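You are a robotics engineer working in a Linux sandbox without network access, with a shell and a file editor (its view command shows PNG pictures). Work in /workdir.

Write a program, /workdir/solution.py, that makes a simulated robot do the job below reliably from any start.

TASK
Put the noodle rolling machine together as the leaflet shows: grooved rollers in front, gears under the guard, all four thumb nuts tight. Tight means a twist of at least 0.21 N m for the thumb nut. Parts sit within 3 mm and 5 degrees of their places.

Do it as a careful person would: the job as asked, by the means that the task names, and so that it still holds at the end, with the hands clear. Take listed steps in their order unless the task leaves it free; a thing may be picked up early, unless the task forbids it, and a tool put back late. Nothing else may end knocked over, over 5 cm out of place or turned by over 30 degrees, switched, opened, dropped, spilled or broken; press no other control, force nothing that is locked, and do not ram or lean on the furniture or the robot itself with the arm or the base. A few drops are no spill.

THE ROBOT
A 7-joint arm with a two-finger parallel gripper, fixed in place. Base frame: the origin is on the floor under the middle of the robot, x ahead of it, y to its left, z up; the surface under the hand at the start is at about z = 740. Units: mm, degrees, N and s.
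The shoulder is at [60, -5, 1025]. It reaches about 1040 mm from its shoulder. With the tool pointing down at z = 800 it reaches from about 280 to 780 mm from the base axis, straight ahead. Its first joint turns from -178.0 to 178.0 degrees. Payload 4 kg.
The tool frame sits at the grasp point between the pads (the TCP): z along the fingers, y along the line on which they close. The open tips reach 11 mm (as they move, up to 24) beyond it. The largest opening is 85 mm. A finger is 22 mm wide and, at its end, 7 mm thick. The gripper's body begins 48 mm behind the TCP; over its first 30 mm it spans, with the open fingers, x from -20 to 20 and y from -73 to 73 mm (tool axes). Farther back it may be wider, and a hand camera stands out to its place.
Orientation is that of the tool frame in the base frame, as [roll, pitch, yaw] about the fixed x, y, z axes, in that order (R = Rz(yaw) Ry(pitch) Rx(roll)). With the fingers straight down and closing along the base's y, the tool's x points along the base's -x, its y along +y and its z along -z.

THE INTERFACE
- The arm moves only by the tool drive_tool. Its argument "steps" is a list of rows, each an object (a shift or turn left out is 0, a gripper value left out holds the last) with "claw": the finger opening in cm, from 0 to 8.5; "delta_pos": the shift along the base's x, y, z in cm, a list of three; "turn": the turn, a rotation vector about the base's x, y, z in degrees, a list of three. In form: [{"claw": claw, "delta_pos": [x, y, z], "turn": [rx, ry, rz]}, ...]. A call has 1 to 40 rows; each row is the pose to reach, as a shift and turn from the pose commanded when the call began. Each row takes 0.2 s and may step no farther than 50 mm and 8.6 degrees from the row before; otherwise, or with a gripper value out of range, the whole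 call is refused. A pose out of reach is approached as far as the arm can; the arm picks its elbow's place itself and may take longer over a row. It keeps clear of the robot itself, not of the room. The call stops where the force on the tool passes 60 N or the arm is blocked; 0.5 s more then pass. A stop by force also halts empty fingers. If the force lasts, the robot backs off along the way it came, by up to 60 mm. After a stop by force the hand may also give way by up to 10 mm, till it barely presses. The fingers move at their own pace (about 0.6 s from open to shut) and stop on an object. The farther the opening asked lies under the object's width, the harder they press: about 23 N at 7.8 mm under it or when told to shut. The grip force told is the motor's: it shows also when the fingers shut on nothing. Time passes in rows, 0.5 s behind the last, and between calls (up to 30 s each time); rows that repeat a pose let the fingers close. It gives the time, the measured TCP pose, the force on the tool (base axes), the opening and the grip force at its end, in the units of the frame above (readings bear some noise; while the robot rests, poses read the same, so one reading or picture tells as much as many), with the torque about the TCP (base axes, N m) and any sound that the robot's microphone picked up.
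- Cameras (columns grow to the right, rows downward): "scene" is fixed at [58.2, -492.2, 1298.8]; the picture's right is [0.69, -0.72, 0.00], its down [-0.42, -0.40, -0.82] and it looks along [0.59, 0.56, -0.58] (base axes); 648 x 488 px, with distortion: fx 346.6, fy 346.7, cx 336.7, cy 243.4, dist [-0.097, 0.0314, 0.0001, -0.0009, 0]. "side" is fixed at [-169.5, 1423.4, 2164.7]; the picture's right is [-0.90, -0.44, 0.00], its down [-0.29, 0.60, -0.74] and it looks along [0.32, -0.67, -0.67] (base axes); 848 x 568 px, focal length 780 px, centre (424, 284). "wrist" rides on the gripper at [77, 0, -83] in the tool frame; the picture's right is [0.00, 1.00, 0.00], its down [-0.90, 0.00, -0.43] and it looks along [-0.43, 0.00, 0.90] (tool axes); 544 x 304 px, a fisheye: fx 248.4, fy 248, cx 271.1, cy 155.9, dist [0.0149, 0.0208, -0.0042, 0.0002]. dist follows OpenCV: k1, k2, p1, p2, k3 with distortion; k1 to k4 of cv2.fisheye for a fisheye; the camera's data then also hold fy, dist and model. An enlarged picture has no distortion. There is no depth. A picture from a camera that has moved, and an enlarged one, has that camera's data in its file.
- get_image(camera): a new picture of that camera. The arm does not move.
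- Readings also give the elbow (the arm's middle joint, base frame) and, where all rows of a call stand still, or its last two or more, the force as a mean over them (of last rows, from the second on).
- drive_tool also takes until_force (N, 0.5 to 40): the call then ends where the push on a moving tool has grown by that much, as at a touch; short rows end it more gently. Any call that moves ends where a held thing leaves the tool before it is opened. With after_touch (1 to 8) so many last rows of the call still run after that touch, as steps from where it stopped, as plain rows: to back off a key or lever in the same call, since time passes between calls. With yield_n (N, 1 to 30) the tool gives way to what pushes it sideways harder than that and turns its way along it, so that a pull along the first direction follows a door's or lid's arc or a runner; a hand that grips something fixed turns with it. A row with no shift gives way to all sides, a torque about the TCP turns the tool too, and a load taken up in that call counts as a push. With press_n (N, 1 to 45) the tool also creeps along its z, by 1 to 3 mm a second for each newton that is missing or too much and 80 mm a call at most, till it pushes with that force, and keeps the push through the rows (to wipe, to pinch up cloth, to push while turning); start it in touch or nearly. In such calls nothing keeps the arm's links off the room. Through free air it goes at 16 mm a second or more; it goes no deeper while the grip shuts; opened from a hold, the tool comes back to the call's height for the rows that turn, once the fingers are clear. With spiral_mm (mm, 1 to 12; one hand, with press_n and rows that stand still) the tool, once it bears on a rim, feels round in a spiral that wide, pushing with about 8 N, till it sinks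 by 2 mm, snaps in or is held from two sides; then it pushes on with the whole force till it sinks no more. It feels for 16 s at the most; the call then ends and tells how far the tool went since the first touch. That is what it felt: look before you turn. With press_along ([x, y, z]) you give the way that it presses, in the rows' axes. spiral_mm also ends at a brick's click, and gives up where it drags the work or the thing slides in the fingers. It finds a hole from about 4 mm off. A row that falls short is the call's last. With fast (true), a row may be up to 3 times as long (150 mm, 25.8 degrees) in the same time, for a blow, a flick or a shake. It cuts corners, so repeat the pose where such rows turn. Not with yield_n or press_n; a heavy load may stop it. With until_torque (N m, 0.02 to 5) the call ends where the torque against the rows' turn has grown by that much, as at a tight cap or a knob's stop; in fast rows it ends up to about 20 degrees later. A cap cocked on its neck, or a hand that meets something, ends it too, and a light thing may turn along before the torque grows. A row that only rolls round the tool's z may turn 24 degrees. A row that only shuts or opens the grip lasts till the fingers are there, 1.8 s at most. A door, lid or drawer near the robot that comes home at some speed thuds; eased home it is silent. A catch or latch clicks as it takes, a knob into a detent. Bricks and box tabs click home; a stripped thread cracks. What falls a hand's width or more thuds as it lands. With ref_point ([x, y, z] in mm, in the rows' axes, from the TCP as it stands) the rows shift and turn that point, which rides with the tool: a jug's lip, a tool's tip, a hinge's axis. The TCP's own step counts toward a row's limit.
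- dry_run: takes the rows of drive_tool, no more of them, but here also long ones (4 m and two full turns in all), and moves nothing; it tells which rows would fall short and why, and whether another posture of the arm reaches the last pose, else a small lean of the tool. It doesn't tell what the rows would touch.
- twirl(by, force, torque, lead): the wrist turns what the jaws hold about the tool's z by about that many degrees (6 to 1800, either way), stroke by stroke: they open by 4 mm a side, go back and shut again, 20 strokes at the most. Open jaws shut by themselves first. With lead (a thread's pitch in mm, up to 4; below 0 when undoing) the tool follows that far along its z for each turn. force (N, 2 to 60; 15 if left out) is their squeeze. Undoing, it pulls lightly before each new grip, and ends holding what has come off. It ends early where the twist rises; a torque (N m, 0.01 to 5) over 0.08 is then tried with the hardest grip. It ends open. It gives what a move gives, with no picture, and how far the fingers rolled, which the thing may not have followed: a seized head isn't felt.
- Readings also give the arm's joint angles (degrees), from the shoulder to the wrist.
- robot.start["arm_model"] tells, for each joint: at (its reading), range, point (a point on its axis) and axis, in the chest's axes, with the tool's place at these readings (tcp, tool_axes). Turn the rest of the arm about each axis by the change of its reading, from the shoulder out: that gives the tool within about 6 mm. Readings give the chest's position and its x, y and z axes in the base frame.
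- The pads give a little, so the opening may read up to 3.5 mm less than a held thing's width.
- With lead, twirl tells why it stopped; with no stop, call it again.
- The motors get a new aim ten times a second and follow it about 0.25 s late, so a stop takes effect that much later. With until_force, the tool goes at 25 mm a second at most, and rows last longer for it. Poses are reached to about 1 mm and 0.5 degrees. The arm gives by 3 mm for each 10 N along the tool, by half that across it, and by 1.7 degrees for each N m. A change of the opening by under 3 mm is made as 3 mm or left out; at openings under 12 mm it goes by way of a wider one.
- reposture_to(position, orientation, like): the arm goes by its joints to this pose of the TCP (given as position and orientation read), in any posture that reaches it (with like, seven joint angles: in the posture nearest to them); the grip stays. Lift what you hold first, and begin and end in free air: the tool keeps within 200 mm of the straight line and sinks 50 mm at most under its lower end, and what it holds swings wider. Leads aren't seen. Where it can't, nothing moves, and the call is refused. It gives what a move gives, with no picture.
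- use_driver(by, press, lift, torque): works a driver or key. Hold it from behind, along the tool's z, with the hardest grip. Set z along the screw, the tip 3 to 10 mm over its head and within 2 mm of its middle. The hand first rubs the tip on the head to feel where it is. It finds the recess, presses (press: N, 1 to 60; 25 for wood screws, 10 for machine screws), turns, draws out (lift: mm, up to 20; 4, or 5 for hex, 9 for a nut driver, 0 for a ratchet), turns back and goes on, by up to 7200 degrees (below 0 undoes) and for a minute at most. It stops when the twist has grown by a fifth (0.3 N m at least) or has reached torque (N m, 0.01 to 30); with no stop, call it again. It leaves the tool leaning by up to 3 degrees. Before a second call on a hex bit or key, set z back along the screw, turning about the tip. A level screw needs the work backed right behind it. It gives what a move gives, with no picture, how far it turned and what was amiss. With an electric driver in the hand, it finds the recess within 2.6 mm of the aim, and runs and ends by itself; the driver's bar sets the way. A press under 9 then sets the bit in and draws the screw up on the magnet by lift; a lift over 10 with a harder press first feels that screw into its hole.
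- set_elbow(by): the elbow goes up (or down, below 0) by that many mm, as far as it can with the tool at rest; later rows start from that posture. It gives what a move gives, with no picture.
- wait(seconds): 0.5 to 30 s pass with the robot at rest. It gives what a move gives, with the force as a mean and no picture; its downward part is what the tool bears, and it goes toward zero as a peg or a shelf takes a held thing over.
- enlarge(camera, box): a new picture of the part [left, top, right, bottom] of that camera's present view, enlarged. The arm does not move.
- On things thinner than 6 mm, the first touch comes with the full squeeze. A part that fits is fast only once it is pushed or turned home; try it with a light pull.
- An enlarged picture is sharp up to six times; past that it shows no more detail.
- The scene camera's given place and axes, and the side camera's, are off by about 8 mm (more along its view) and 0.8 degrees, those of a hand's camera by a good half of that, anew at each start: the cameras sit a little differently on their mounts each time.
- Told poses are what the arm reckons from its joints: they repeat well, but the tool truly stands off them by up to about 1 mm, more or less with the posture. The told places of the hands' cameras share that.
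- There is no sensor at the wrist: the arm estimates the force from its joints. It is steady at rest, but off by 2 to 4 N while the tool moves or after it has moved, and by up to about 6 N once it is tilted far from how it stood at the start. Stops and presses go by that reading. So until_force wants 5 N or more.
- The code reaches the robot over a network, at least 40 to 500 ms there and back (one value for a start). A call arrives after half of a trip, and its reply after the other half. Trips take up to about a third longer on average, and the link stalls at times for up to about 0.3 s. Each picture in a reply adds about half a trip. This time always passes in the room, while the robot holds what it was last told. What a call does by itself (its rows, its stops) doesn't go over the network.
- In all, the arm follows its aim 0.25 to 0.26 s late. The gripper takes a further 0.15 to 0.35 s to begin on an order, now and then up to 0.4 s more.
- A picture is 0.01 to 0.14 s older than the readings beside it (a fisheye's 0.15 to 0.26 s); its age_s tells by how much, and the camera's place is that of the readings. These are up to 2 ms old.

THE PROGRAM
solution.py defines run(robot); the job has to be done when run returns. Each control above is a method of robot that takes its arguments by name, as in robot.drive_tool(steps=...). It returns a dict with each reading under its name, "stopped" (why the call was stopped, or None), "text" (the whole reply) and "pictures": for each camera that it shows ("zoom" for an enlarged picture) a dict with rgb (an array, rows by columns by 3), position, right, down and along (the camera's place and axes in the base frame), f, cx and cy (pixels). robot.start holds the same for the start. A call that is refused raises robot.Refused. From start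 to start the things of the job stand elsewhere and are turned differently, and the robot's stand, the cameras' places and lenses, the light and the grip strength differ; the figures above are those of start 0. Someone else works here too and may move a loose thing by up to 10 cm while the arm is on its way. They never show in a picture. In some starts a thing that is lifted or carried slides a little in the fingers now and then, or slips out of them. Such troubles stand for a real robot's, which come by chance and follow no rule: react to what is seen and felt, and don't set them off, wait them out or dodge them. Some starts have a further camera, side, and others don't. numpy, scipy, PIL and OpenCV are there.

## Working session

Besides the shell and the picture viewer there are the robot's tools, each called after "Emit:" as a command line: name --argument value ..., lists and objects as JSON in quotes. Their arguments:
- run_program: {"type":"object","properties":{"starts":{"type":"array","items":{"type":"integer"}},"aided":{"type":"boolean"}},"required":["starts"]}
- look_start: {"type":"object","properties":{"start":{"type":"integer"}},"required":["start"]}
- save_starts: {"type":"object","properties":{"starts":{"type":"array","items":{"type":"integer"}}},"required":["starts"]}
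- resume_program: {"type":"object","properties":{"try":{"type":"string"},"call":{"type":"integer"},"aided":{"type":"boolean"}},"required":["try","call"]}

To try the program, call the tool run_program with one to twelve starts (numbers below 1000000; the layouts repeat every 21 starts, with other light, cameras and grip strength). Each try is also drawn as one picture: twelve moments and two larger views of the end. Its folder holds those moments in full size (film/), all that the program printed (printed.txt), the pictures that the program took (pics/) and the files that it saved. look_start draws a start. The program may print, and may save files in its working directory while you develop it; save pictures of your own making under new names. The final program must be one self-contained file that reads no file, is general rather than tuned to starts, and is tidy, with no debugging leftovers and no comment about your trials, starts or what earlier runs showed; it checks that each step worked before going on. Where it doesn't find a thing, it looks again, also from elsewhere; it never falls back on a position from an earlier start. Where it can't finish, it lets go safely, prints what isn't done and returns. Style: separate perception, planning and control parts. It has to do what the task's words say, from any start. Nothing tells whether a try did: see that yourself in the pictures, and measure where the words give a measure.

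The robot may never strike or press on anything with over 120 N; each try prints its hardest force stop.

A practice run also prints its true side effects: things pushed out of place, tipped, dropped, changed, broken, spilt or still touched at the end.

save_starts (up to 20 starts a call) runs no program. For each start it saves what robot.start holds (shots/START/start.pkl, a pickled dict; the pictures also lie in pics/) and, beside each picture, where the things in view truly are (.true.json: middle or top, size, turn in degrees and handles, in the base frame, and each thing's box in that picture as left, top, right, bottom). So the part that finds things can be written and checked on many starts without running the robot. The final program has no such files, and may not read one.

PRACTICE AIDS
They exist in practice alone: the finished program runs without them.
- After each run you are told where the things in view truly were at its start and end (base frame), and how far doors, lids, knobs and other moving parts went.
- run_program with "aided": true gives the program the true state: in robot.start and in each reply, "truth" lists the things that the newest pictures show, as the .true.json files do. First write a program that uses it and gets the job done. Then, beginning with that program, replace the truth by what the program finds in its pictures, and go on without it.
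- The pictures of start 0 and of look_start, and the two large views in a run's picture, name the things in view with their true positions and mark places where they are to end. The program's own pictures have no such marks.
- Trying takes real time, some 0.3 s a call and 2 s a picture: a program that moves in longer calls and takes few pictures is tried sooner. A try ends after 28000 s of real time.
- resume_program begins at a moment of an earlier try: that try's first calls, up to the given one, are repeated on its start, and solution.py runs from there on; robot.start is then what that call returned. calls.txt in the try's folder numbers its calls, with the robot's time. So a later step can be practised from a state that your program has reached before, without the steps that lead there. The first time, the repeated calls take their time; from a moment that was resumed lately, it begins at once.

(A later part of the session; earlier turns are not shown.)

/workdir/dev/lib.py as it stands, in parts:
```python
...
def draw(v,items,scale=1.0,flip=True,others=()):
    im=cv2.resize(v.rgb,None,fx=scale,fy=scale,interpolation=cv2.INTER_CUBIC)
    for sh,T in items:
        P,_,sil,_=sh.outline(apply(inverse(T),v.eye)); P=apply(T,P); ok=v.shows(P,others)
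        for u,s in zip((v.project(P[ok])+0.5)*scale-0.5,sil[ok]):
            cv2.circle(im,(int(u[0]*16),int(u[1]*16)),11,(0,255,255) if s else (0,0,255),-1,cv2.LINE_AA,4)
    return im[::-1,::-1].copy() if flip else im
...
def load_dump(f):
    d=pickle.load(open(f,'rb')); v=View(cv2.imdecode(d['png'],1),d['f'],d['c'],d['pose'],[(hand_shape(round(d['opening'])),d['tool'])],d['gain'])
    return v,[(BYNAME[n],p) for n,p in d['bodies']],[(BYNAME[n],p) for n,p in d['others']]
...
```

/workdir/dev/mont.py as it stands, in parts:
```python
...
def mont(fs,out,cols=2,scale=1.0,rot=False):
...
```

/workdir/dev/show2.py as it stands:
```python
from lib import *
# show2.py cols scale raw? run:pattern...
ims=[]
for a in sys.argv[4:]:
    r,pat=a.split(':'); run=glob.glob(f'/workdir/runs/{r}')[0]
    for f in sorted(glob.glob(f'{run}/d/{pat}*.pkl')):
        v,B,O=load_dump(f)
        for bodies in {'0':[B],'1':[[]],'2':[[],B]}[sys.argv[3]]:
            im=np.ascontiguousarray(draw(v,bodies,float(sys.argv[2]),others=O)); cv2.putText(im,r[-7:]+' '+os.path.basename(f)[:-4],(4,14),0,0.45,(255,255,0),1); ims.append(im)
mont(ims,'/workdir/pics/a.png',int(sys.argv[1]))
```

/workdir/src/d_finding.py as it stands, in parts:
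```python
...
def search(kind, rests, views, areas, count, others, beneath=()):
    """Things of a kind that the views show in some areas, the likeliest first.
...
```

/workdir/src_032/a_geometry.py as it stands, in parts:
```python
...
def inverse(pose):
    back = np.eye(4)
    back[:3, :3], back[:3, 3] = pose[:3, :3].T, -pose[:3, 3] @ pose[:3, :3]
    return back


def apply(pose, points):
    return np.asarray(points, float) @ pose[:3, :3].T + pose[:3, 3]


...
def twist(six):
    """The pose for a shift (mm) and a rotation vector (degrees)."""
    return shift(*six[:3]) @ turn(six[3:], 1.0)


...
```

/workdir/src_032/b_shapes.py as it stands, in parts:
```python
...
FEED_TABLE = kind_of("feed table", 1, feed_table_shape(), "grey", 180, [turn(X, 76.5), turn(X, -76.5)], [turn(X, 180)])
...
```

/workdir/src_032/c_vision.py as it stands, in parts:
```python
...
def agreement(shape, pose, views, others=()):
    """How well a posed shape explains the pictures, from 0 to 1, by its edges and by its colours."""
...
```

```bash
cd /workdir/dev; python sumlog.py odd 033 2>&1 | cut -c1-900
```

```text
== 033_start15
41 left frame BENCH hand wheel (250,560) w16 l1: s0.91/1.3 c16.0 h0.93/0.7 p-0.3 s0.00/3.7[-3.1, 0.0, 2.0, -2.3, -1.6, -1.4] <56 SETBACK the hand wheel isn't where it was> <62 found hand wheel [ 8 778 782] 0 False m85> <62 review [-63 819 782] missing []>
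127 lower rear roller (132,680) w32 l0: s0.83/0.6 c31.6 <135 SETBACK the smooth roller slipped out of the fingers> <140 found smooth roller [129 670 772 ] 0 True m87> <151 found smooth roller [129 670 773] 0 True m89> <151 review [129 650 932] missing []>
255 front right block (615,207) w25 l0: s0.98/0.2 c0.0 <263 SETBACK the grasp on the bearing block failed> <268 found bearing block [576 167 751] 0 False m87> <268 review [615 206 751] missing []>
402 rear left nut (557,214) w29 l0: s0.93/0.3 c28.8 <409 SETBACK the thumb nut slipped out of the fingers> <416 found thumb nut [566 219 747 ] 0 False m94> <416 review [556 213 777] missing []>
582 feed table BENCH feed table (238,873) w53 l60: s0.92/0.3 c52.8 <591 SOUND ['heard: thud']> <591 SETBACK the feed table slipped out of the fingers> <597 found feed table [511 255 770] 0 False m85> <597 review [510 255 853] missing []>
619 gear guard BENCH gear guard (751,407) w19 l20: s0.95/0.4 c18.8 h1.01/6.4[-2.6, 0.2, 5.8, 0.8, 1.0, 0.3] p0.8 s0.88/0.5
660 hand wheel (8,779) w16 l39: s0.93/1.2 c16.0 h1.02/0.5 p-0.2 home16.0 p-0.1 p-0.1 i0.76/1.1 <690 ALL DONE> TRUTH n=16 bias [ 0.3  0.3 -0.2] []
== 033_start23
220 rear right block BENCH bearing block (739,70) w22 l15: s0.87/0.8 c21.9 h1.05/1.3 p0.5 s0.88/0.8
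525 feed table BENCH feed table (867,519) w53 l60: s0.85/1.1 c53.1 h1.03/2.6 p-1.7 s0.78/1.0
544 feed table (571,-134) w53 l45: s0.74/0.6 c52.8 h0.87/3.2[0.0, -0.2, -3.2, -0.2, -2.7, -0.3] p7.6 felt p6.8 felt p5.6 felt p4.7 felt <569 SETBACK the feed table doesn't go in> h0.80/2.2[-2.1, -0.1, 0.8, -0.6, 13.0, 1.1] p23.6 felt p8.1 felt p1.5 i0.81/1.2 p-0.6 i0.88/0.5
623 hand wheel BENCH hand wheel (767,454) w24 l36: s0.93/0.5 c23.1 h0.97/0.7 p-0.5 s0.29/1.3[0.9, -0.8, 0.5, 16.4, 18.3, 10.8] <639 SETBACK the hand wheel isn't where it was> <645 found hand wheel [ 573 -153 781] 0 False m97> <645 review [ 565 -139 782] missing []>
645 hand wheel (573,-154) w16 l7: s0.86/0.4 c15.9 h1.03/0.3 p-0.3 home15.9 p-0.2 p-0.2 i0.85/0.3 <675 ALL DONE> TRUTH n=16 bias [-0.6 -0.5 -0.4] []
== 033_start26
43 left frame (461,-413) w18 l0: s0.83/0.9 c18.2 <51 SETBACK the side frame slipped out of the fingers> <57 found side frame [ 462 -417 787 ] 0 False m84> <57 review [ 460 -412 837 ] missing []>
78 right frame (681,-290) w18 l0: s0.92/0.9 c18.2 <85 SETBACK the side frame slipped out of the fingers> <91 found side frame [ 682 -291 787] 0 False m94> <91 review [ 680 -290 826] missing []>
150 upper front roller (646,112) w32 l0: s0.80/0.7 c31.7 h1.04/3.1[-1.4, -0.1, 2.8, -0.2, 0.3, -0.0] p0.1 i0.85/0.9
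238 rear right block BENCH bearing block (438,-304) w22 l0: s0.95/0.7 c22.1 h1.05/1.1 p0.8 s0.99/0.3
549 feed table BENCH feed table (966,-163) w53 l60: s0.95/0.2 c52.8 h1.07/6.8[-3.1, 0.1, 6.0, 0.2, -1.1, 0.1] p-0.2 s0.74/1.6
564 feed table (263,-482) w53 l45: s0.87/0.3 c52.8 h0.88/3.9[0.2, -0.2, -3.9, -0.7, -2.4, 0.2] p7.5 felt p7.1 felt p7.1 felt p6.8 felt <588 SETBACK the feed table doesn't go in> h0.73/1.2[0.6, -0.1, 1.1, 0.4, 5.3, 0.4] p12.0 felt p5.5 felt p3.2 felt p3.5 felt <602 SETBACK the feed table doesn't go in> h0.82/2.4[-2.4, 0.1, -0.4, -0.4, 5.2, 0.0] p-0.9 s0.80/1.2
610 feed table (264,-482) w53 l45: s0.87/1.2 c52.8 h0.84/4.3[0.2, -0.1, -4.3, -0.2, -2.5, -0.1] p8.7 felt p6.8 felt p6.2 felt p6.0 felt <634 SETBACK the feed table doesn't go in> h0.87/2.2[-1.6, -0.1, -1.4, 0.1, 2.6, 0.6] p11.3 felt p4.4 felt p1.2 i0.84/1.3 p-0.5 i0.87/0.3
659 gear guard (438,-556) w19 l0: s0.90/0.6 c18.8 <667 SETBACK the gear guard slipped out of the fingers> <673 found gear guard [ 495 -459 754] 2 False m88> <673 review [ 459 -446 816] missing []>
673 gear guard BENCH gear guard (496,-460) w4 l15: s1.00/0.3 c4.0 h1.08/0.8 p-0.1 s1.00/0.2
690 gear guard BENCH gear guard (265,-481) w19 l40: s0.94/0.7 c18.8 h1.03/0.5 p0.1 s1.00/0.7
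739 hand wheel (809,-126) w16 l27: s0.89/0.4 c15.8 h0.98/0.3 p-0.4 home15.8 p0.5 p-0.6 i0.83/0.5 <769 ALL DONE> TRUTH n=16 bias [-0.  -0.9 -0.4] [('lower rear roller', [-0.1, 1.6, 1.0])]
== 033_start32
105 lower rear roller (514,447) w32 l0: s0.82/0.9 c31.5 <113 SETBACK the smooth roller slipped out of the fingers> i0.43/9.1[-8.0, -4.3, 0.0, -0.0, 0.0, 0.2] i0.22/3.3[-1.5, -2.9, 0.0, 0.0, -0.0, -0.4] i0.14/1.4[1.3, -0.5, -0.0, -0.0, -0.0, 0.0] <125 review [575 164 903] missing [('smooth roller', 1)]> <130 review [775 164 903] missing [('smooth roller', 1)]> <135 review [575 364 903] missing [('smooth roller', 1)]> <140 review [375 164 903] missing [('smooth roller', 1)]> <146 found smooth roller [579 148 843] 0 True m62> <157 review [575 -35 903] missing [('smooth roller', 1)]> <175 survey: missing [('smooth roller', 1)]> <193 gone bearing block [385. 102 750]> <193 survey: missing [('smooth roller', 1), ('bearing block', 1)]> <193 Traceback (most recent call last):> !!raise Impasse(f"a {kind.name} is nowhere to be seen") !!<run_path>.Impasse: a smooth roller is nowhere to be seen TRUT
== 033_start33
41 left frame (538,-59) w18 l0: s0.97/0.5 c18.0 h1.00/0.5 <56 SOUND ['heard: thud']> p99.2 <56 SETBACK the side frame slipped out of the fingers> i0.98/0.6 i0.98/0.6
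184 rear left block (497,-13) w25 l0: s0.88/0.3 c25.2 <193 SETBACK the bearing block slipped out of the fingers> <199 found bearing block [577 -6 768 ] 0 True m73> <213 review [497 -10 908] missing [('bearing block', 1)]>
213 rear left block BENCH bearing block (567,-10) w22 l0: s0.43/6.0[-0.2, 6.0, 0.0, -0.0, -0.0, -7.4] <217 SETBACK the bearing block isn't where it was> <223 found bearing block [555 -9 750] 0 False m88> <223 found bearing block [578. -9 750] 1 False m87> <223 review [566 -9 750] missing []>
223 rear left block BENCH bearing block (578,-9) w25 l0: s0.81/0.5 c25.2 h0.89/9.9[-9.5, 0.0, 2.5, -0.4, 16.4, -0.1] <232 SETBACK the bearing block has slid far in the fingers> h0.92/0.4 p-1.9 s0.34/3.1[-0.3, 3.1, 0.0, -0.0, -0.0, -0.1] <241 SETBACK the bearing block isn't where it was> <247 found bearing block [ 558 -132 750] 1 False m86> <247 review [ 553 -141 750] missing []>
269 front right block BENCH bearing block (416,3) w22 l15: s0.98/1.1 c22.0 h1.06/2.0 p1.4 s0.96/1.9
304 rear right block BENCH bearing block (559,-133) w25 l15: s0.99/0.3 c25.2 h1.07/1.0 p1.8 s0.85/2.5
319 rear right block (555,-139) w25 l0: s0.43/0.7[-0.3, -0.6, -0.0, -0.1, 0.1, 0.5] <323 SETBACK the bearing block isn't where it was> <329 found bearing block [ 555 -139 750] 0 False m88> <329 review [ 555 -139 750] missing []>
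329 rear right block (555,-139) w25 l0: s0.55/0.2[-0.1, 0.2, 0.1, -0.1, -0.1, 0.2] c25.2 h1.06/1.2 p0.7 i0.91/1.0
438 rear left nut (441,-165) w29 l0: s0.93/0.8 c28.4 <447 SOUND ['heard: thud']> <447 SETBACK the thumb nut slipped out of the fingers> <454 found thumb nut [355 95 747] 2 False m88> <454 review [463 -71 883] missing []>
567 rear right nut BENCH thumb nut (356,95) w29 l0: s0.76/0.5 c28.8 h0.78/0.9 p0.8 s0.78/1.5
584 rear right nut BENCH thumb nut (557,-139) w29 l0: s0.72/0.9 c28.8 h0.75/0.5 p0.6 s0.70/0.8
598 rear right nut BENCH thumb nut (556,-140) w29 l0: s0.71/0.2 c28.8 h0.78/0.4 p0.6 s0.70/0.3
612 rear right nut BENCH thumb nut (555,-140) w29 l0: s0.71/0.2 c28.8 h0.78/0.7 p0.7 s0.70/0.5
626 rear right nut BENCH thumb nut (555,-140) w29 l0: s0.70/0.2 c28.8 h0.77/0.4 p0.6 s0.71/0.4
640 rear right nut BENCH thumb nut (555,-140) w29 l0: s0.70/0.1 c28.8 h0.78/0.4 p0.6 s0.71/0.3
654 rear right nut BENCH thumb nut (556,-140) w29 l0: s0.70/0.3 c28.8 h0.79/0.6 p0.4 s0.70/0.9
668 rear right nut BENCH thumb nut (556,-140) w29 l0: s0.71/0.4 c28.8 h0.76/0.3 p0.6 s0.71/0.1
682 rear right nut BENCH thumb nut (556,-140) w29 l0: s0.71/0.2 c28.8 h0.76/0.5 p0.6 s0.70/0.5
696 rear right nut BENCH thumb nut (556,-139) w29 l0: s0.71/0.1 c28.8 h0.77/0.4 p0.7 s0.70/0.8
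710 rear right nut BENCH thumb nut (556,-139) w29 l0: s0.71/0.3 c28.8 h0.76/0.5 p0.9 s0.71/0.6
724 rear right nut BENCH thumb nut (556,-140) w29 l0: s0.71/0.2 c28.8 h0.76/0.5 p0.8 s0.70/0.3
738 rear right nut BENCH thumb nut (555,-140) w29 l0: s0.71/0.1 c28.8 h0.78/0.3 p0.5 s0.71/0.5
752 rear right nut BENCH thumb nut (556,-140) w29 l0: s0.72/0.1 c28.8 h0.78/0.3 p0.7 s0.71/0.6
766 rear right nut BENCH thumb nut (555,-140) w29 l0: s0.72/0.2 c28.8 h0.78/0.5 p0.5 s0.70/0.2
780 rear right nut BENCH thumb nut (556,-140) w29 l0: s0.72/0.2 c28.8 h0.77/0.7 p0.6 s0.71/0.3 <794 Traceback (most recent call last):> !!raise Impasse(f"the {seat.name} couldn't be fitted") !!<run_path>.Impasse: the rear right nut couldn't be fitted TRUTH n=16 bias [-0.5  0.3  0.3] [('gear guard', [565.0, -279.0, 786.0]), ('feed table', [770.0, 547.0, 771.0]), ('hand wheel', [666.0, 430.0, 786.0])]
== 033_start34
489 feed table BENCH feed table (791,555) w53 l45: s0.84/0.2 c52.8 h0.90/2.0 p-0.4 s0.76/2.1
505 feed table (547,-182) w53 l30: s0.75/0.8 c53.2 h0.92/0.5 p2.4 i0.95/0.7
526 gear guard BENCH gear guard (763,-247) w19 l20: s0.95/0.2 c18.8 h1.04/0.8 p0.1 s0.98/0.2
580 hand wheel BENCH hand wheel (781,374) w24 l32: s0.89/1.0 c23.2 h0.99/0.6 p-0.6 s0.90/5.7[-0.3, -1.9, 5.4, -7.1, 1.1, 0.5]
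594 hand wheel (543,-195) w16 l7: s0.85/0.4 c16.0 h0.96/0.2 p0.0 home16.0 p-0.3 p-0.3 i0.71/0.8 <624 ALL DONE> TRUTH n=16 bias [-0.2 -0.4  0.5] []
== 033_start8
183 rear left block (676,21) w25 l0: s0.92/0.8 c0.0 <192 SETBACK the grasp on the bearing block failed> <198 found bearing block [698 90 751] 0 False m84> <198 review [675 20 751] missing []>
198 rear left block (699,91) w25 l0: s0.96/0.3 c25.2 <206 SETBACK the bearing block slipped out of the fingers> <212 found bearing block [696 92 750] 0 False m84> <212 review [698 90 780] missing []>
360 rear left nut (576,62) w29 l0: s0.91/0.6 c27.9 h0.97/0.2 p8.7 felt p0.3 k-1 k8 k6 k6 k4 i0.85/0.3
421 front right nut (509,134) w29 l0: s0.92/0.3 c28.8 h1.03/0.2 p9.4 felt p-0.2 k-10 k5 k2 k1 k1 i0.87/0.3
540 feed table BENCH feed table (235,845) w3 l30: s0.81/0.7 c2.7 h1.07/1.7 p-2.3 s0.89/1.1
556 feed table (512,254) w53 l30: s0.76/1.2 c52.8 h0.93/0.7 p2.8 felt p-6.5 i0.91/1.0 p-0.7 i0.88/0.8
594 gear guard BENCH gear guard (770,382) w19 l20: s0.99/0.3 c18.9 h1.01/2.6[-0.7, -0.1, -2.5, -0.1, 2.7, -0.4] p3.4 s0.97/1.0
638 hand wheel (277,631) w16 l6: s0.89/0.7 c15.9 h0.96/0.5 p0.3 home15.9 p0.3 p-0.5 i0.76/0.4 <671 ALL DONE> TRUTH n=16 bias [-0.7 -0.1  0. ] []
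```

```bash
cd /workdir/dev; for r in 033_start26 033_start23; do ls ../runs/$r/d | grep -E "_(5[4-9].|6[0-4].)_(hold|see)" | tr '\n' ' '; echo; done; sed -n '/^\[564\]/,/^\[602\]/p' ../runs/033_start26/log.txt | cut -c1-200
```

```text
082_552_see.pkl 083_559_hold.pkl 084_564_see.pkl 085_567_see.pkl 086_573_hold.pkl 088_591_hold.pkl 090_605_hold.pkl 091_610_see.pkl 092_613_see.pkl 093_619_hold.pkl 095_637_hold.pkl 
078_544_see.pkl 079_547_see.pkl 080_553_hold.pkl 082_572_hold.pkl 086_597_see.pkl 087_604_hold.pkl 090_627_see.pkl 091_634_hold.pkl 092_639_see.pkl 095_648_see.pkl 
[564]   see feed table 0.74 [ 1.41  0.51 -0.52  0.01 -0.17 -0.15]
[564] feed table <- feed table [ 263.08 -482.01  770.93] seat w 53 67.0 lean 45 skew 0 t 1365.5
[567]   see feed table 0.87 [-0.09  0.23 -0.23 -0.01  0.13  0.  ]
[569]   at grasp [-0.41 -0.3  -0.07  0.31  0.06  0.11] None
[570]   closed 52.8 42.6 [-0.6  -0.34 -0.45  0.34 -0.04  0.03] [-1.5 -1.4  1.8]
[573]   hold 0.88 [ 0.21 -0.19 -3.9  -0.66 -2.4   0.21] width 52.8 F [-2.7 -0.3  1.3]
[574]   machine [ 0.11 -0.72  0.14 -0.17 -0.03 -0.19]
[579]   aimed [ 0.56  1.96 -0.43  0.25 -0.17 -0.19]
[580]     push left 7.5 off [-4.81 -1.39 -5.85] F [-0.1 -2.4  2.2] row 5: force
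[581]     felt ['the tool went since the first touch: [9.6, -2.0, -0.4]']
[582]     push left 7.1 off [-7.97 -9.36 -3.04] F [-1.2  0.6  1.7] row 5: force
[583]     felt ['the tool went since the first touch: [3.1, 0.6, -0.3]']
[584]     push left 7.1 off [ -8.9  -12.53  -2.45] F [-1.8 -0.5  2.6] row 6: force
[585]     felt ['the tool went since the first touch: [-2.0, -2.4, 0.0]']
[586]     push left 6.8 off [ -6.25 -12.64  -4.48] F [-0.9  0.7  2.2] row 6: force
[587]     felt ['the tool went since the first touch: [1.5, 4.0, -1.0]']
[588] SETBACK the feed table doesn't go in
[591]   hold 0.73 [ 0.64 -0.11  1.06  0.4   5.26  0.38] width 52.8 F [-0.1 -0.4  0.1]
[592]   machine [ 0.18 -0.48  0.4  -0.14 -0.07 -0.08]
[593]   aimed [-0.23 -1.12  5.53 -0.28 -0.45 -0.1 ]
[594]     push left 12.0 off [-9.67  1.31 -7.13] F [ 0.9  0.  -0.1] row 6: force
[595]     felt ['the tool went since the first touch: [1.8, -0.9, -5.5]', 'row 3: it sank and bears again, or is held from two sides; the commanded pose is now the measured one']
[596]     push left 5.5 off [-6.02 -1.76 -1.73] F [1.3 0.6 1.3] row 5: force
[597]     felt ['the tool went since the first touch: [9.3, -2.9, -1.7]']
[598]     push left 3.2 off [ -7.41 -10.38   2.49] F [-2.3 -0.3  1.5] row 5: force
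[599]     felt ['the tool went since the first touch: [-4.0, -2.0, 0.1]']
[600]     push left 3.5 off [-5.03 -9.5  -0.5 ] F [ 0.1 -1.6  2.8] row 5: force
[601]     felt ['the tool went since the first touch: [-0.8, 0.5, -0.6]']
[602] SETBACK the feed table doesn't go in
```

```bash
cd /workdir/dev; python show2.py 4 0.75 2 033_start26:085 033_start26:086 033_start26:087 033_start26:088 033_start23:080 033_start23:082
```

```text
(no output)
```

View /workdir/pics/a.png

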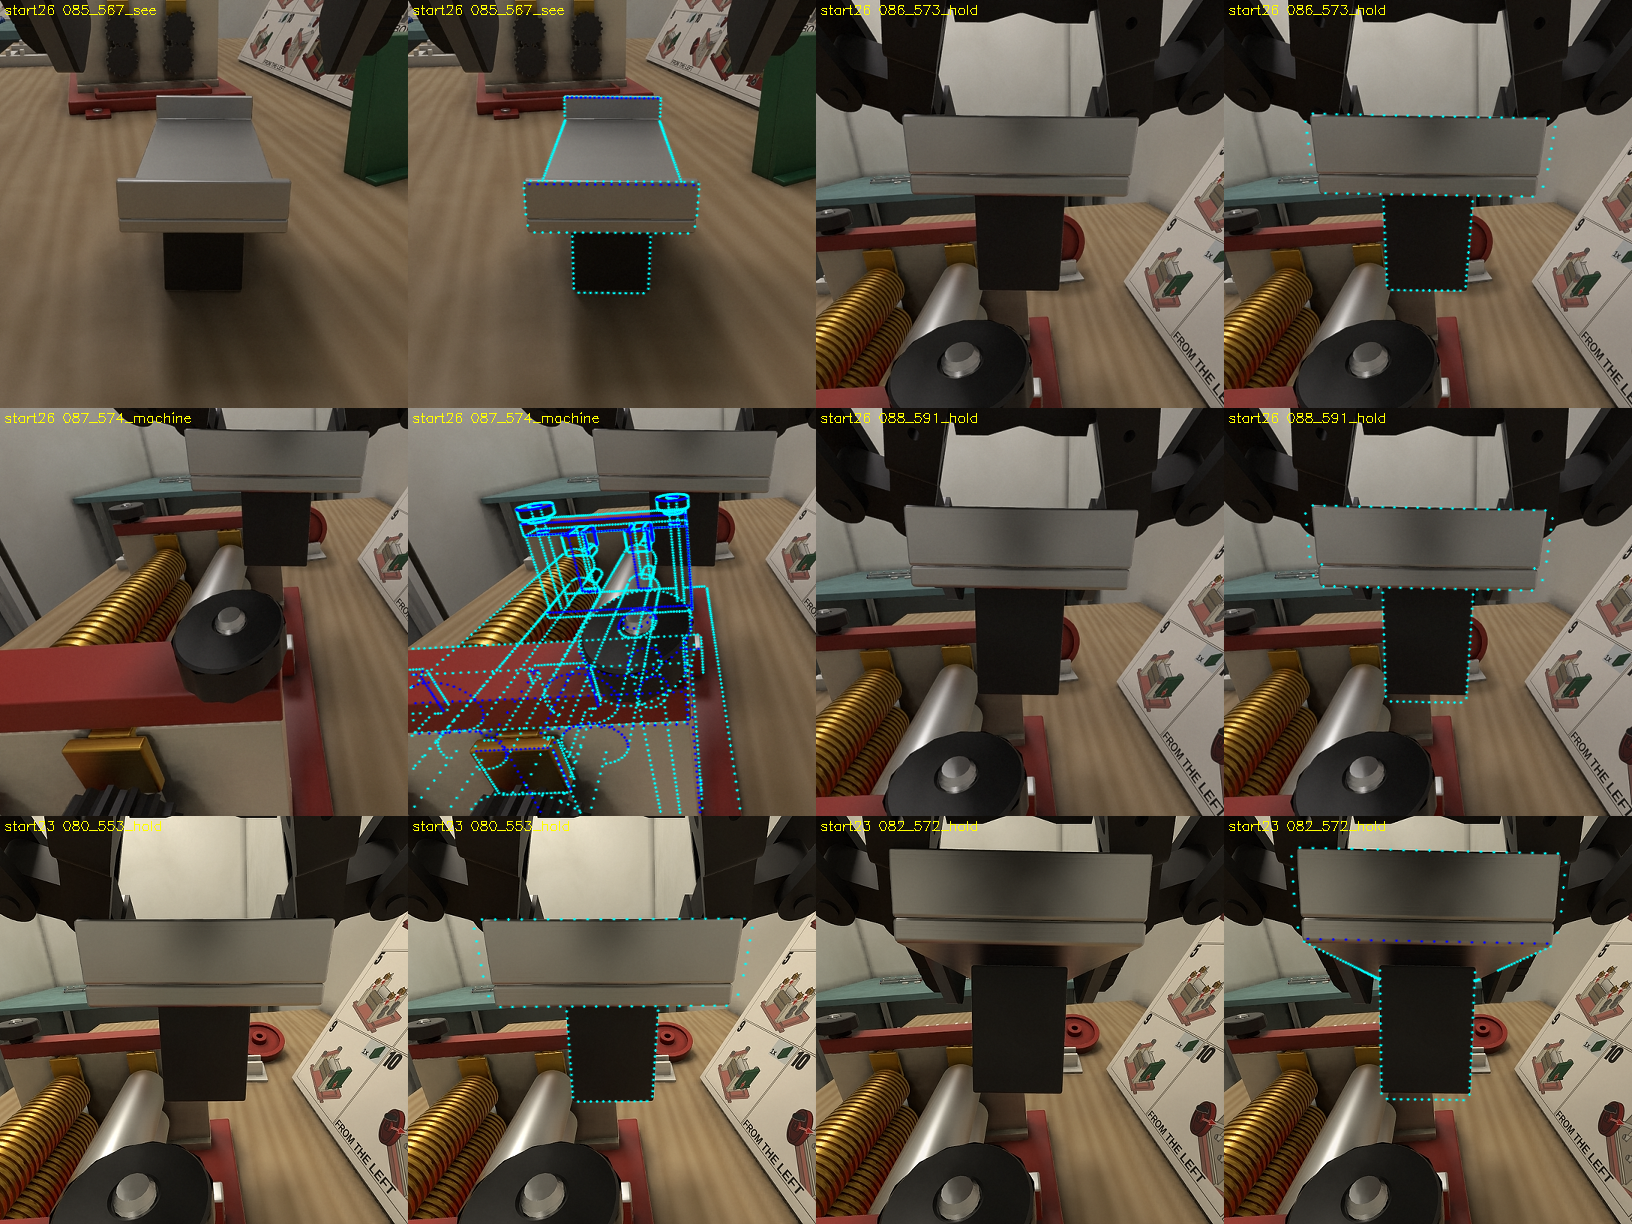

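```bash
cd /workdir/dev; cat t_dims.py | head -60; cat > t_ft.py <<'E'
from scenes import *
import re
def holds(kind,pat='0[23]*'):
    out=[]
    for run in sorted(glob.glob(f'/workdir/runs/{pat}')):
        if not os.path.exists(run+'/log.txt') or run.split('/')[-1]<'024': continue
        log=open(run+'/log.txt').read()
        for f in sorted(glob.glob(run+'/d/*_hold.pkl')):
            d=pickle.load(open(f,'rb'))
            if d['bodies'][0][0]!=kind: continue
            call=f.split('_')[-2]; m=re.search(r'\[%s\]   hold (\S+) \[(.*?)\]'%call,log)
            if not m: continue
            v,B,O=load_dump(f); tool=v.screens[0][1]; ch=np.array([float(x) for x in m[2].split()])
            out.append((run[-11:]+':'+call,v,tool,B[0][1],tool@inverse(twist(ch))@inverse(tool)@B[0][1],float(m[1]),ch))
    return out
if __name__=='__main__':
    H=holds('feed table'); ims=[]
    for n,v,tool,pose,prior,m,ch in H:
        eye=apply(inverse(prior),v.eye); print(n,m,ch,'eye',eye.round(0),'prior %.2f'%agreement(FEED_TABLE.shape,prior,[v]))
        if n.endswith(('26:573','23:553')): ims.append(draw(v,[(FEED_TABLE.shape,prior)],1.4))
    mont(ims,'/workdir/pics/a.png',2)
E
OMP_NUM_THREADS=1 python t_ft.py
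```

```text
from lib import *
def feed(d):
    S=[Box((-d['l'],d['l']),(-d['w'],d['w']),(d['z0'],d['z1']),d['r']),Box((-d['bl'],d['bl']),(-d['b'],d['b']),(0,d['z0']),0.8,'dark')]
    return Shape(S+[Box((s*d['li'],s*d['lo']),(-d['lw'],d['lw']),(d['z1'],d['h']),0.5) for s in SIGNS],(),2.47,'grey')
def wheel(d):
    solids = [Rod(0, (0, 0, 0), (-d['w'], d['w']), d['R'], 0.7), Rod(0, (0, 0, 0), (-d['h0'], d['h1']), d['hr'], 0.7), Rod(0, (0, 0, d['kz']), (-d['k0'], -d['w']), d['kr'], 2.0, "dark")]
    marks = [bore(0, (s * x, 0, 0), s, radius, step) for s in SIGNS for x, radius, step in ((d['h1'] if s>0 else d['h0'], d['br'], 1.5), (d['w'], d['ir'], 3.0))]
    return Shape(solids, marks, 2.0, "red")
def guard(d):
    solids = [Box((d['a'], d['b']), (-d['w'], d['w']), (0, d['h']), 0.8), Box((d['b'], d['c']), (-d['w'], d['w']), (0, d['lh']), 0.8), Box((d['o'], d['a']), (-d['w'], d['w']), (d['th'], d['h']), 0.8)]
    return Shape(solids + [Box((d['o'], d['a']), (s * d['e'], s * d['w']), (0, d['th']), 0.8) for s in SIGNS], colour="green")
J=dict(feed=(FEED_TABLE,feed,dict(l=60,w=26.5,z0=46,z1=50,bl=30,b=15.5,li=57,lo=60,lw=26.5,h=62,r=0.8),'r'),
 wheel=(WHEEL,wheel,dict(w=8,R=42,h0=14,h1=14,hr=12,kz=26,k0=36,kr=6.9,br=5.6,ir=34.3),''),
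 guard=(GUARD,guard,dict(a=.4,b=4.3,c=14,o=-14.5,w=56,h=92,lh=3.9,th=88,e=52),'b'))
kind,make,dims,fixed=J[sys.argv[1]]; free=[k for k in dims if k not in fixed.split()]
data=[]
for f in sorted(glob.glob('/workdir/runs/02[346]_*/d/*.pkl')):
    tag=f[:-4].split('_')[-1]
    if tag not in('see','hold','inspect','review'): continue
    d=pickle.load(open(f,'rb'))
    if not any(n==kind.name for n,_ in d['bodies']): continue
    v,B,O=load_dump(f); T=[p for s,p in B if s is kind.shape][0]; O=O+[b for b in B if b[0] is not kind.shape]
    if v.shows(apply(T,kind.shape.sketch),O).mean()<0.5: continue
    v=v.shrunk(int(np.clip(0.55/v.grain(place_of(T)),1,4)))
    if agreement(kind.shape,T,[v],O)>(0.3 if tag!='review' else 0.72): data.append([v,T,O,tag]); v.cache.pop('red',None); [v.cache.pop(k,None) for k in list(v.cache)]
data=data[::1+len(data)//70]; print(len(data),'views')
for reach in (4,3,3,2.5,2.5,2.5):
    sh=make(dims); alt=[make({**dims,k:dims[k]+0.004}) for k in free]; H=np.eye(len(free))/2**2; g=np.zeros(len(free)); sup=[]
    for row in data:
        v,T,O,tag=row; piv=level_frame(T); spread=np.array((3,3,0.7,0.3,0.3,3) if tag!='hold' and kind is not WHEEL else (2,2,2,2,2,2))
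        T=row[1]=fine_fit([(sh,T)],[v],piv,spread,O,reaches=(reach,))@T
        eye=apply(inverse(T),v.eye); P,_,_,rows=sh.outline(eye); seen=v.shows(apply(T,P),O); tr=Tracing(sh,T,v,O,reach); off,w=weigh(tr,reach); A=tr.slopes(piv); D=np.zeros((len(off),len(free)))
        for k,a in enumerate(alt):
            if len(a.edges)!=len(sh.edges): continue
            P2,_,_,r2=a.outline(eye); full=np.full((len(sh.edges),3),np.nan); full[r2]=P2; P2=np.where(np.isnan(full[rows]),P,full[rows])[seen]
            D[:,k]=np.clip(((v.project(apply(T,P2))-tr.pixels)*tr.normals).sum(1)/0.004,-8,8)
        AA=np.linalg.inv((A.T*w)@A+np.diag(spread**-2.)); AD=(A.T*w)@D
        H+=(D.T*w)@D-AD.T@AA@AD; g+=D.T@(w*off)-AD.T@AA@(A.T@(w*off)); sup.append(edge_support(sh,T,v,O).mean())
    s=np.linalg.solve(H,g)
    for k,x in zip(free,s): dims[k]+=1.5*x
    print('%.2f %.2f'%tuple(np.percentile(sup,[10,50])),{k:round(float(x),1) for k,x in dims.items()})
/024_start0:562 0.93 [-3.69 -0.58 11.7   2.65 -2.66  0.05] eye [ 70. -10. 191.] prior 0.14
/024_start0:577 0.89 [ 0.81  0.49 -0.55  0.27  0.24  0.17] eye [ 75.  11. 153.] prior 0.41
024_start11:484 1.0 [-2.94  0.29  4.4   0.24  0.02 -0.52] eye [ 58. -20. 185.] prior 0.38
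024_start11:498 0.98 [ 0.82  0.23 -1.5   0.3   0.01  0.24] eye [ 81.  -1. 143.] prior 0.50
/024_start6:561 0.89 [-0.41  0.12  2.67  1.27 -0.92 -0.77] eye [-59. 126. 117.] prior 0.22
/024_start6:575 0.87 [ 0.86 -0.65  0.37 -0.91 -0.41  0.01] eye [-79.  -0. 158.] prior 0.72
/024_start7:53 1.02 [ 0.13 -0.03  1.21  1.28 -0.18 -0.03] eye [-57.  79. 161.] prior 0.33
/024_start7:535 0.82 [ 0.37 -0.21 -0.23  0.57 -1.03 -0.23] eye [ 51.  -2. 169.] prior 0.78
/026_start0:532 1.01 [ 0.69 -0.01  1.24 -1.63 -3.56  0.65] eye [ -48. -119.  116.] prior 0.20
/026_start0:573 0.97 [-1.64  0.82  2.77  0.93 -0.16 -0.05] eye [-70.   9. 190.] prior 0.35
/026_start0:588 0.94 [ 0.15  0.39  2.31 -0.31  0.12 -0.04] eye [-75. -11. 153.] prior 0.42
026_start13:497 0.73 [ 1.84 -0.44 -7.59  0.13 -4.15  0.15] eye [-121.   -2.   64.] prior 0.61
026_start13:510 0.91 [ 0.17 -0.43  2.98 -0.59 -1.23 -0.23] eye [ 75.   2. 144.] prior 0.79
026_start15:546 0.9 [-1.34 -0.29  5.31 -0.15 -0.94  0.11] eye [-124.    3.   64.] prior 0.27
026_start16:553 1.05 [-3.33 -0.28  4.23 -1.26  0.2   0.36] eye [-58. -14. 192.] prior 0.37
026_start16:595 0.88 [ 0.1   0.03  1.78  0.09 -0.39  0.18] eye [-79.  -1. 152.] prior 0.85
/026_start2:526 1.07 [-1.    0.21  2.67  0.13 -1.03 -0.03] eye [-51.  -2. 162.] prior 0.66
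/026_start2:540 0.94 [-0.11  0.42  1.35  0.43 -0.1   0.34] eye [ 74.  -2. 149.] prior 0.70
/026_start4:626 0.99 [-2.27 -0.11  3.79  0.2   0.32 -0.48] eye [-59.  10. 186.] prior 0.30
/026_start7:52 0.99 [-0.53 -0.42 -0.08 -0.07 -1.6   0.38] eye [ 30.  -2. 143.] prior 0.62
/027_start0:533 0.89 [-5.88 -0.23 13.84  3.44  1.91  0.04] eye [ 69. -10. 191.] prior 0.06
/027_start0:549 0.89 [ 0.74  0.21 -0.1   0.38 -0.6   0.2 ] eye [116.  11.  99.] prior 0.66
027_start14:543 1.05 [-0.01 -0.32  1.78  0.28 -0.41 -0.37] eye [-18.  -3. 173.] prior 0.79
027_start14:558 1.0 [ 0.35 -0.36 -0.42 -0.39  0.24  0.11] eye [ 76.  -3. 150.] prior 0.73
027_start17:50 1.01 [ 0.23 -0.31  0.1  -0.25 -0.75  0.45] eye [ 32.  -1. 149.] prior 0.65
027_start17:535 1.0 [-0.51 -0.05  0.55 -0.   -0.05 -0.02] eye [ 51.  -1. 172.] prior 0.73
027_start17:550 0.97 [ 0.29  0.09 -0.36  0.08 -0.2   0.11] eye [ 82.  -1. 155.] prior 0.75
027_start18:530 0.86 [-0.36  0.08 -1.71 -1.01 -1.95 -0.86] eye [-122.   -3.   60.] prior 0.61
027_start18:544 0.96 [ 0.46 -0.06  0.12 -0.24  0.36  0.4 ] eye [-114.   -3.   91.] prior 0.73
/027_start4:540 1.06 [-0.92  0.63  2.8   0.85 -0.18  0.28] eye [-59.  10. 185.] prior 0.47
/027_start4:557 0.88 [ 0.78  0.1  -0.16 -0.29 -0.43  0.19] eye [-111.    0.   96.] prior 0.67
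/027_start6:512 0.94 [ 0.84  0.35  2.28  1.43 -3.56 -0.71] eye [-58. 126. 117.] prior 0.26
/027_start6:526 0.9 [ 0.5  -0.03  0.22 -0.22 -0.24 -0.15] eye [-122.    0.  100.] prior 0.65
/032_start1:532 0.93 [-0.23  0.53  0.01  0.37 -0.36 -0.16] eye [-125.    3.  102.] prior 0.70
032_start10:514 0.76 [ 0.08  0.02  0.29 -0.56  0.41 -1.  ] eye [-126.    8.   69.] prior 0.40
032_start10:528 0.92 [ 0.31 -0.05  0.62 -0.33  0.05  0.18] eye [-117.    2.   98.] prior 0.52
/032_start3:523 0.96 [-0.69 -0.09 -3.12 -0.32 -2.7  -0.28] eye [-115.   -3.   60.] prior 0.56
/032_start3:537 0.97 [-0.35  0.19  0.07  0.76  0.1   0.07] eye [ 73.   3. 138.] prior 0.77
/032_start7:52 1.05 [-0.25 -0.57  0.02 -0.03 -1.14 -0.06] eye [ 30.  -2. 144.] prior 0.53
/032_start7:560 1.07 [ 0.1  -0.41 -0.11 -0.38 -0.78 -0.25] eye [ 51.  -2. 166.] prior 0.76
/032_start7:575 1.0 [ 0.02 -0.17 -0.56 -0.06 -0.12  0.15] eye [ 80.  -2. 150.] prior 0.86
/032_start9:530 0.9 [ 0.47  0.01 -0.41  0.54 -0.19 -0.37] eye [-109.    5.   93.] prior 0.60
033_start15:607 0.9 [ 0.47 -0.22 -0.17 -0.28  0.28  0.34] eye [-114.    4.   93.] prior 0.58
033_start23:539 1.03 [ 0.25 -0.04  2.58 -0.32  0.41  0.8 ] eye [-85.   0. 159.] prior 0.39
033_start23:553 0.87 [ 0.04 -0.22 -3.17 -0.24 -2.66 -0.3 ] eye [-115.   -0.   56.] prior 0.47
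033_start23:572 0.8 [-2.09 -0.09  0.75 -0.57 13.04  1.14] eye [-113.    1.   59.] prior 0.20
033_start26:559 1.07 [-3.14  0.1   5.99  0.23 -1.12  0.05] eye [ 48.   0. 172.] prior 0.20
033_start26:573 0.88 [ 0.21 -0.19 -3.9  -0.66 -2.4   0.21] eye [127.  -0.  59.] prior 0.38
033_start26:591 0.73 [ 0.64 -0.11  1.06  0.4   5.26  0.38] eye [124.  -1.  61.] prior 0.23
033_start26:605 0.82 [-2.41  0.11 -0.37 -0.38  5.25  0.01] eye [125.   0.  51.] prior 0.28
033_start26:619 0.84 [ 0.25 -0.09 -4.3  -0.19 -2.54 -0.1 ] eye [127.  -0.  58.] prior 0.39
033_start26:637 0.87 [-1.63 -0.09 -1.45  0.05  2.65  0.58] eye [123.  -1.  60.] prior 0.19
033_start34:500 0.9 [ 1.43 -0.1  -1.34  0.24  0.15  0.1 ] eye [-127.   -1.   67.] prior 0.63
033_start34:514 0.92 [ 0.2   0.04 -0.42  0.19 -0.47 -0.2 ] eye [118.   1.  99.] prior 0.66
/033_start8:551 1.07 [-0.54  0.18  1.61  0.92  0.08  0.14] eye [-56.  14. 195.] prior 0.23
/033_start8:569 0.93 [ 0.64 -0.12 -0.15  0.08  0.08 -0.15] eye [-121.    3.   97.] prior 0.54
```

View /workdir/pics/a.png

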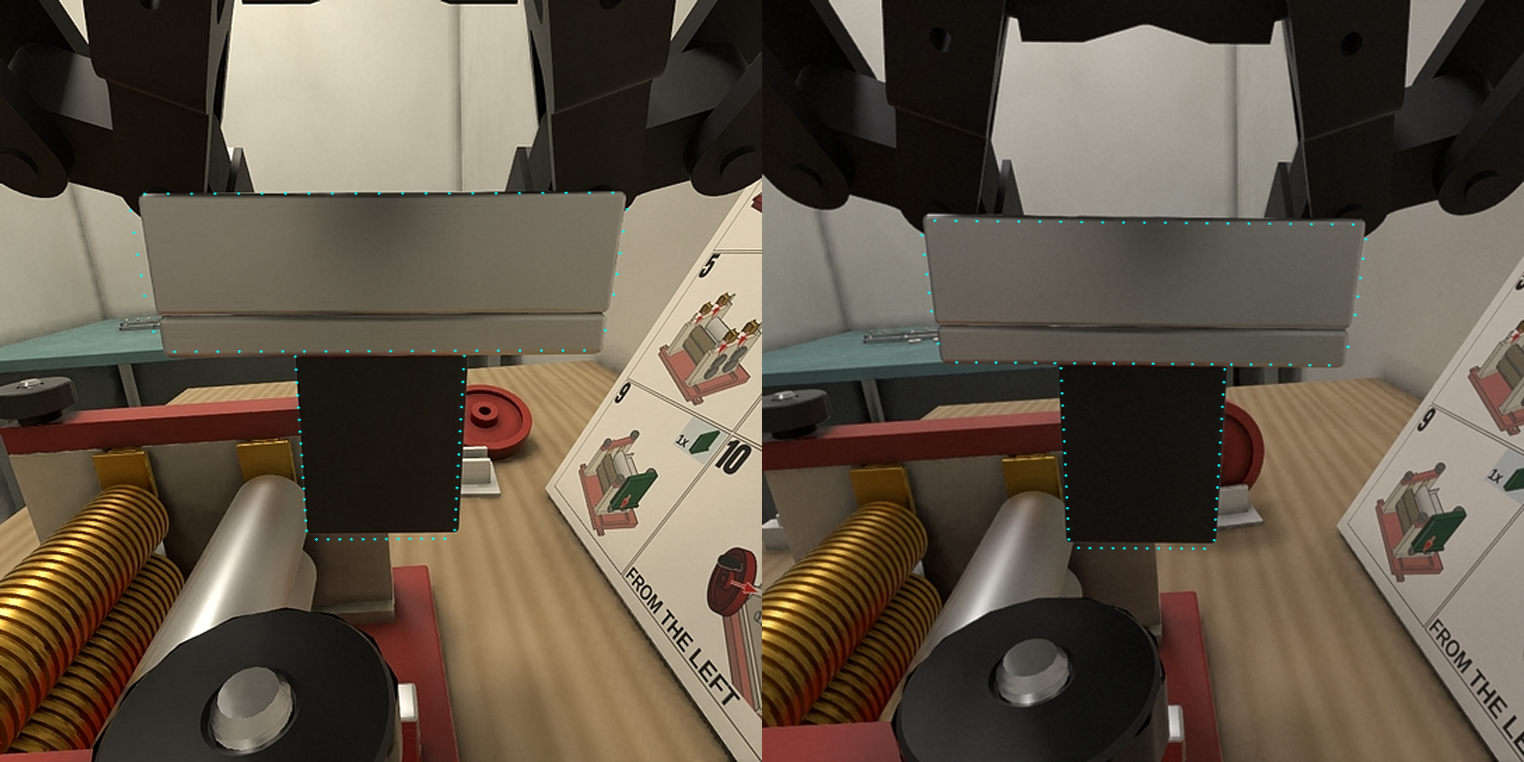

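```bash
cd /workdir/dev; ls ../runs/033_start33/d | grep -E "_(57.|58.|59.|21[5-9]|32[0-3]|33[0-3]|24[01]|23[0-2])_(hold|see)" | tr '\n' ' '; sed -n '/^\[567\]/,/^\[598\]/p' ../runs/033_start33/log.txt | cut -c1-200
```

```text
045_217_see.pkl 049_232_hold.pkl 051_241_see.pkl 068_323_see.pkl 071_332_see.pkl 098_571_see.pkl 099_579_hold.pkl 100_584_see.pkl 101_587_see.pkl 102_593_hold.pkl 103_598_see.pkl [567]   inspect 0.86 [ 0.02  0.18  0.1  -0.   -0.    0.3 ]
[567] rear right nut <- thumb nut [355.72  95.08 747.05] bench w 29 43.0 lean 0 skew 0 t 1408.6
[571]   see thumb nut 0.76 [ 0.36  0.27 -0.05  0.02 -0.01  2.91]
[573]   at grasp [-0.67  0.49 -0.32 -0.19  0.28  0.06] None
[574]   closed 28.8 30.1 [-0.67  0.49 -0.32 -0.19  0.28  0.06] [ 0.  -0.1  0.5]
[579]   hold 0.78 [ 0.24  0.11 -0.82  0.03  0.59  0.  ] width 28.8 F [ 0.9  0.  -0.4]
[581]     push left 0.8 off [-0.64 -0.31 -0.76] F [ 0.7 -0.1 -0.3] row 10: force
[584]   see thumb nut 0.78 [ 0.15  1.5  -0.08  0.02 -0.01  2.33]
[584] rear right nut <- thumb nut [ 556.78 -138.96  747.14] bench w 29 43.0 lean 0 skew 0 t 1450.1
[587]   see thumb nut 0.72 [-0.24 -0.82 -0.01 -0.03  0.   -1.53]
[589]   at grasp [-0.2   0.15 -0.18  0.11 -0.11  0.  ] None
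[590]   closed 28.8 31.1 [-0.    0.61 -0.08 -0.19  0.09  0.1 ] [ 0.2  0.7 -0.1]
[593]   hold 0.75 [ 0.26  0.12 -0.37  0.09  0.68 -0.01] width 28.8 F [-0.2  0.1  0.3]
[595]     push left 0.6 off [ 1.01 -0.24 -0.57] F [-0.1  0.9  0.4] row 10: force
[598]   see thumb nut 0.70 [ 0.14  0.78 -0.08 -0.03 -0.   -1.49]
```

```bash
cd /workdir/dev; python show2.py 6 0.5 2 033_start33:098 033_start33:099 033_start33:101 033_start33:045 033_start33:049 033_start33:051 033_start33:068 033_start33:071 033_start33:047
```

```text
(no output)
```

View /workdir/pics/a.png

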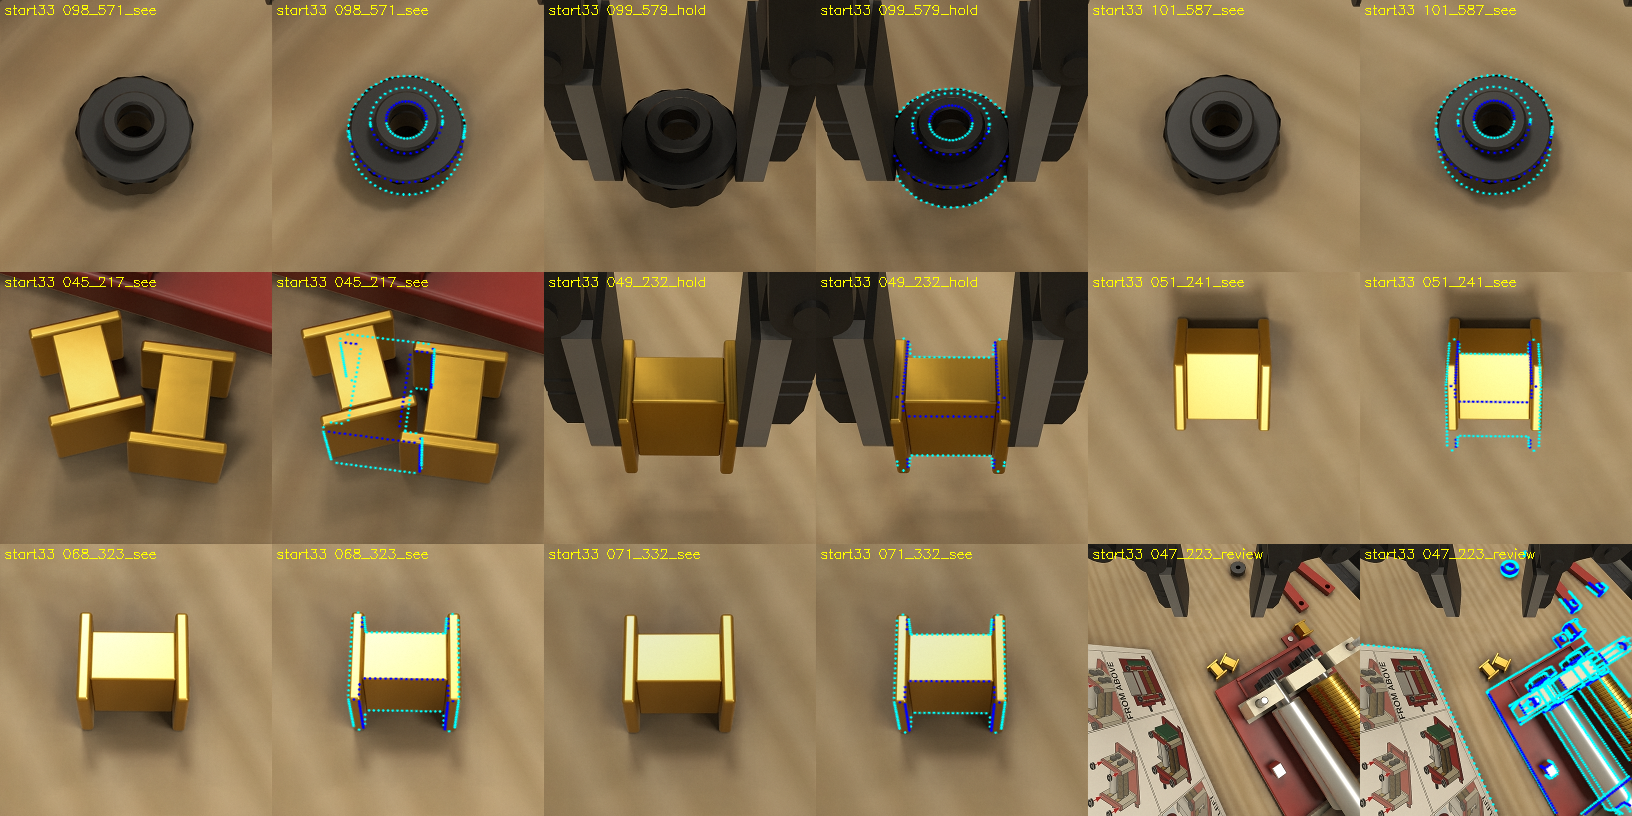

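```bash
cd /workdir/dev; ls ../runs/033_start32/d | tr '\n' ' ' | cut -c300-1500; python show2.py 4 0.72 1 033_start32:021 033_start32:023 033_start32:024 033_start32:025 033_start32:034 033_start32:035 033_start32:036 033_start32:037; cat t_rev.py
```

```text
8_96_hold.pkl 019_97_machine.pkl 020_105_inspect.pkl 021_108_see.pkl 022_115_inspect.pkl 023_118_inspect.pkl 024_120_inspect.pkl 025_125_review.pkl 026_125_review.pkl 027_130_review.pkl 028_130_review.pkl 029_135_review.pkl 030_135_review.pkl 031_140_review.pkl 032_140_review.pkl 033_146_review.pkl 034_146_review.pkl 035_157_examine.pkl 036_157_examine.pkl 037_157_examine.pkl 038_157_examine.pkl 039_175_survey.pkl 040_175_survey.pkl 041_175_survey.pkl 042_175_survey.pkl 043_175_survey.pkl 044_175_survey.pkl 045_175_survey.pkl 046_175_survey.pkl 047_193_survey.pkl 048_193_survey.pkl 049_193_survey.pkl 050_193_survey.pkl 051_193_survey.pkl 052_193_survey.pkl 053_193_survey.pkl 054_193_survey.pkl 
from scenes import *
NM={id(k.shape):k for k in PARTS+[RACK,STAND]}
def scene_at(run,call,tag='review'):
    fs=sorted(glob.glob(f'/workdir/runs/{run}/d/*_{call}_{tag}.pkl')); D=[load_dump(f) for f in fs]
    st=max((f for f in glob.glob(f'/workdir/runs/{run}/s/*.pkl') if int(os.path.basename(f)[:-4])<=call),key=lambda f:int(os.path.basename(f)[:-4]))
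    sc=from_state(st)[0]; fitted=[p for p in sc.parts if p.fitted]
    sc.parts=[Thing(NM[id(s)],p,any(gap(p,q.pose)[0]<3 for q in fitted)) for s,p in D[0][1] if id(s) in NM and NM[id(s)] in PARTS]
    return sc,[d[0] for d in D]
if __name__=='__main__':
  ims=[]
  for a in sys.argv[1:]:
    run,call,*drop=a.split(':'); tag=glob.glob(f'/workdir/runs/{run}/d/*_{call}_[re]*.pkl')[0][:-4].split('_')[-1]; sc,views=scene_at(run,int(call),tag)
    d=views[0].pose[:3,2]; pt=np.mean([v.eye+v.pose[:3,:3]@np.r_[(v.size/2-v.centre)/v.focal,1]*(760-v.eye[2])/(v.pose[:3,:3]@np.r_[(v.size/2-v.centre)/v.focal,1])[2] for v in views],0)
    for d in drop:
        P=[p for p in sc.parts if d in p.kind.name and not p.fitted]
        if P and not sc.missing(P[0].kind): sc.parts.remove(min(P,key=lambda p:np.linalg.norm(p.middle-pt)))
    area=sc.area_round(pt,170); DEBUG.clear(); t0=time.time(); n=len(sc.parts); new=sc.find_flat(views,area,True); t1=time.time(); k=len(DEBUG); new+=sc.find_perched(views,area); k2=len(DEBUG)
    if tag=='examine' and new: sc.reconsider(new[0],views)
    fm=lambda L:[(round(m,2),int(p)) for _,m,p,t in L][:5]
    print(a,tag,'%.0f %.0f s'%(t1-t0,time.time()-t1),fm(DEBUG[:k]),'perched',fm(DEBUG[k:k2]),'again',fm(DEBUG[k2:]),[(t.kind.name,t.middle.round(),t.pose[2,:3]) for t in sc.parts[n:]],flush=True)
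    for t in sc.parts[n:]:
        if t.perched:
          for v in views:
            im=draw(v,[t.body],2,False,sc.bodies(t)); u=v.project(t.middle)*2; r=int(2.8*t.kind.shape.radius/v.grain(t.middle))+20
            ims.append(cv2.resize(cv2.getRectSubPix(im,(2*r,2*r),tuple(map(float,u))),(260,260)))
  if ims: mont(ims,'/workdir/pics/a.png',6)
```

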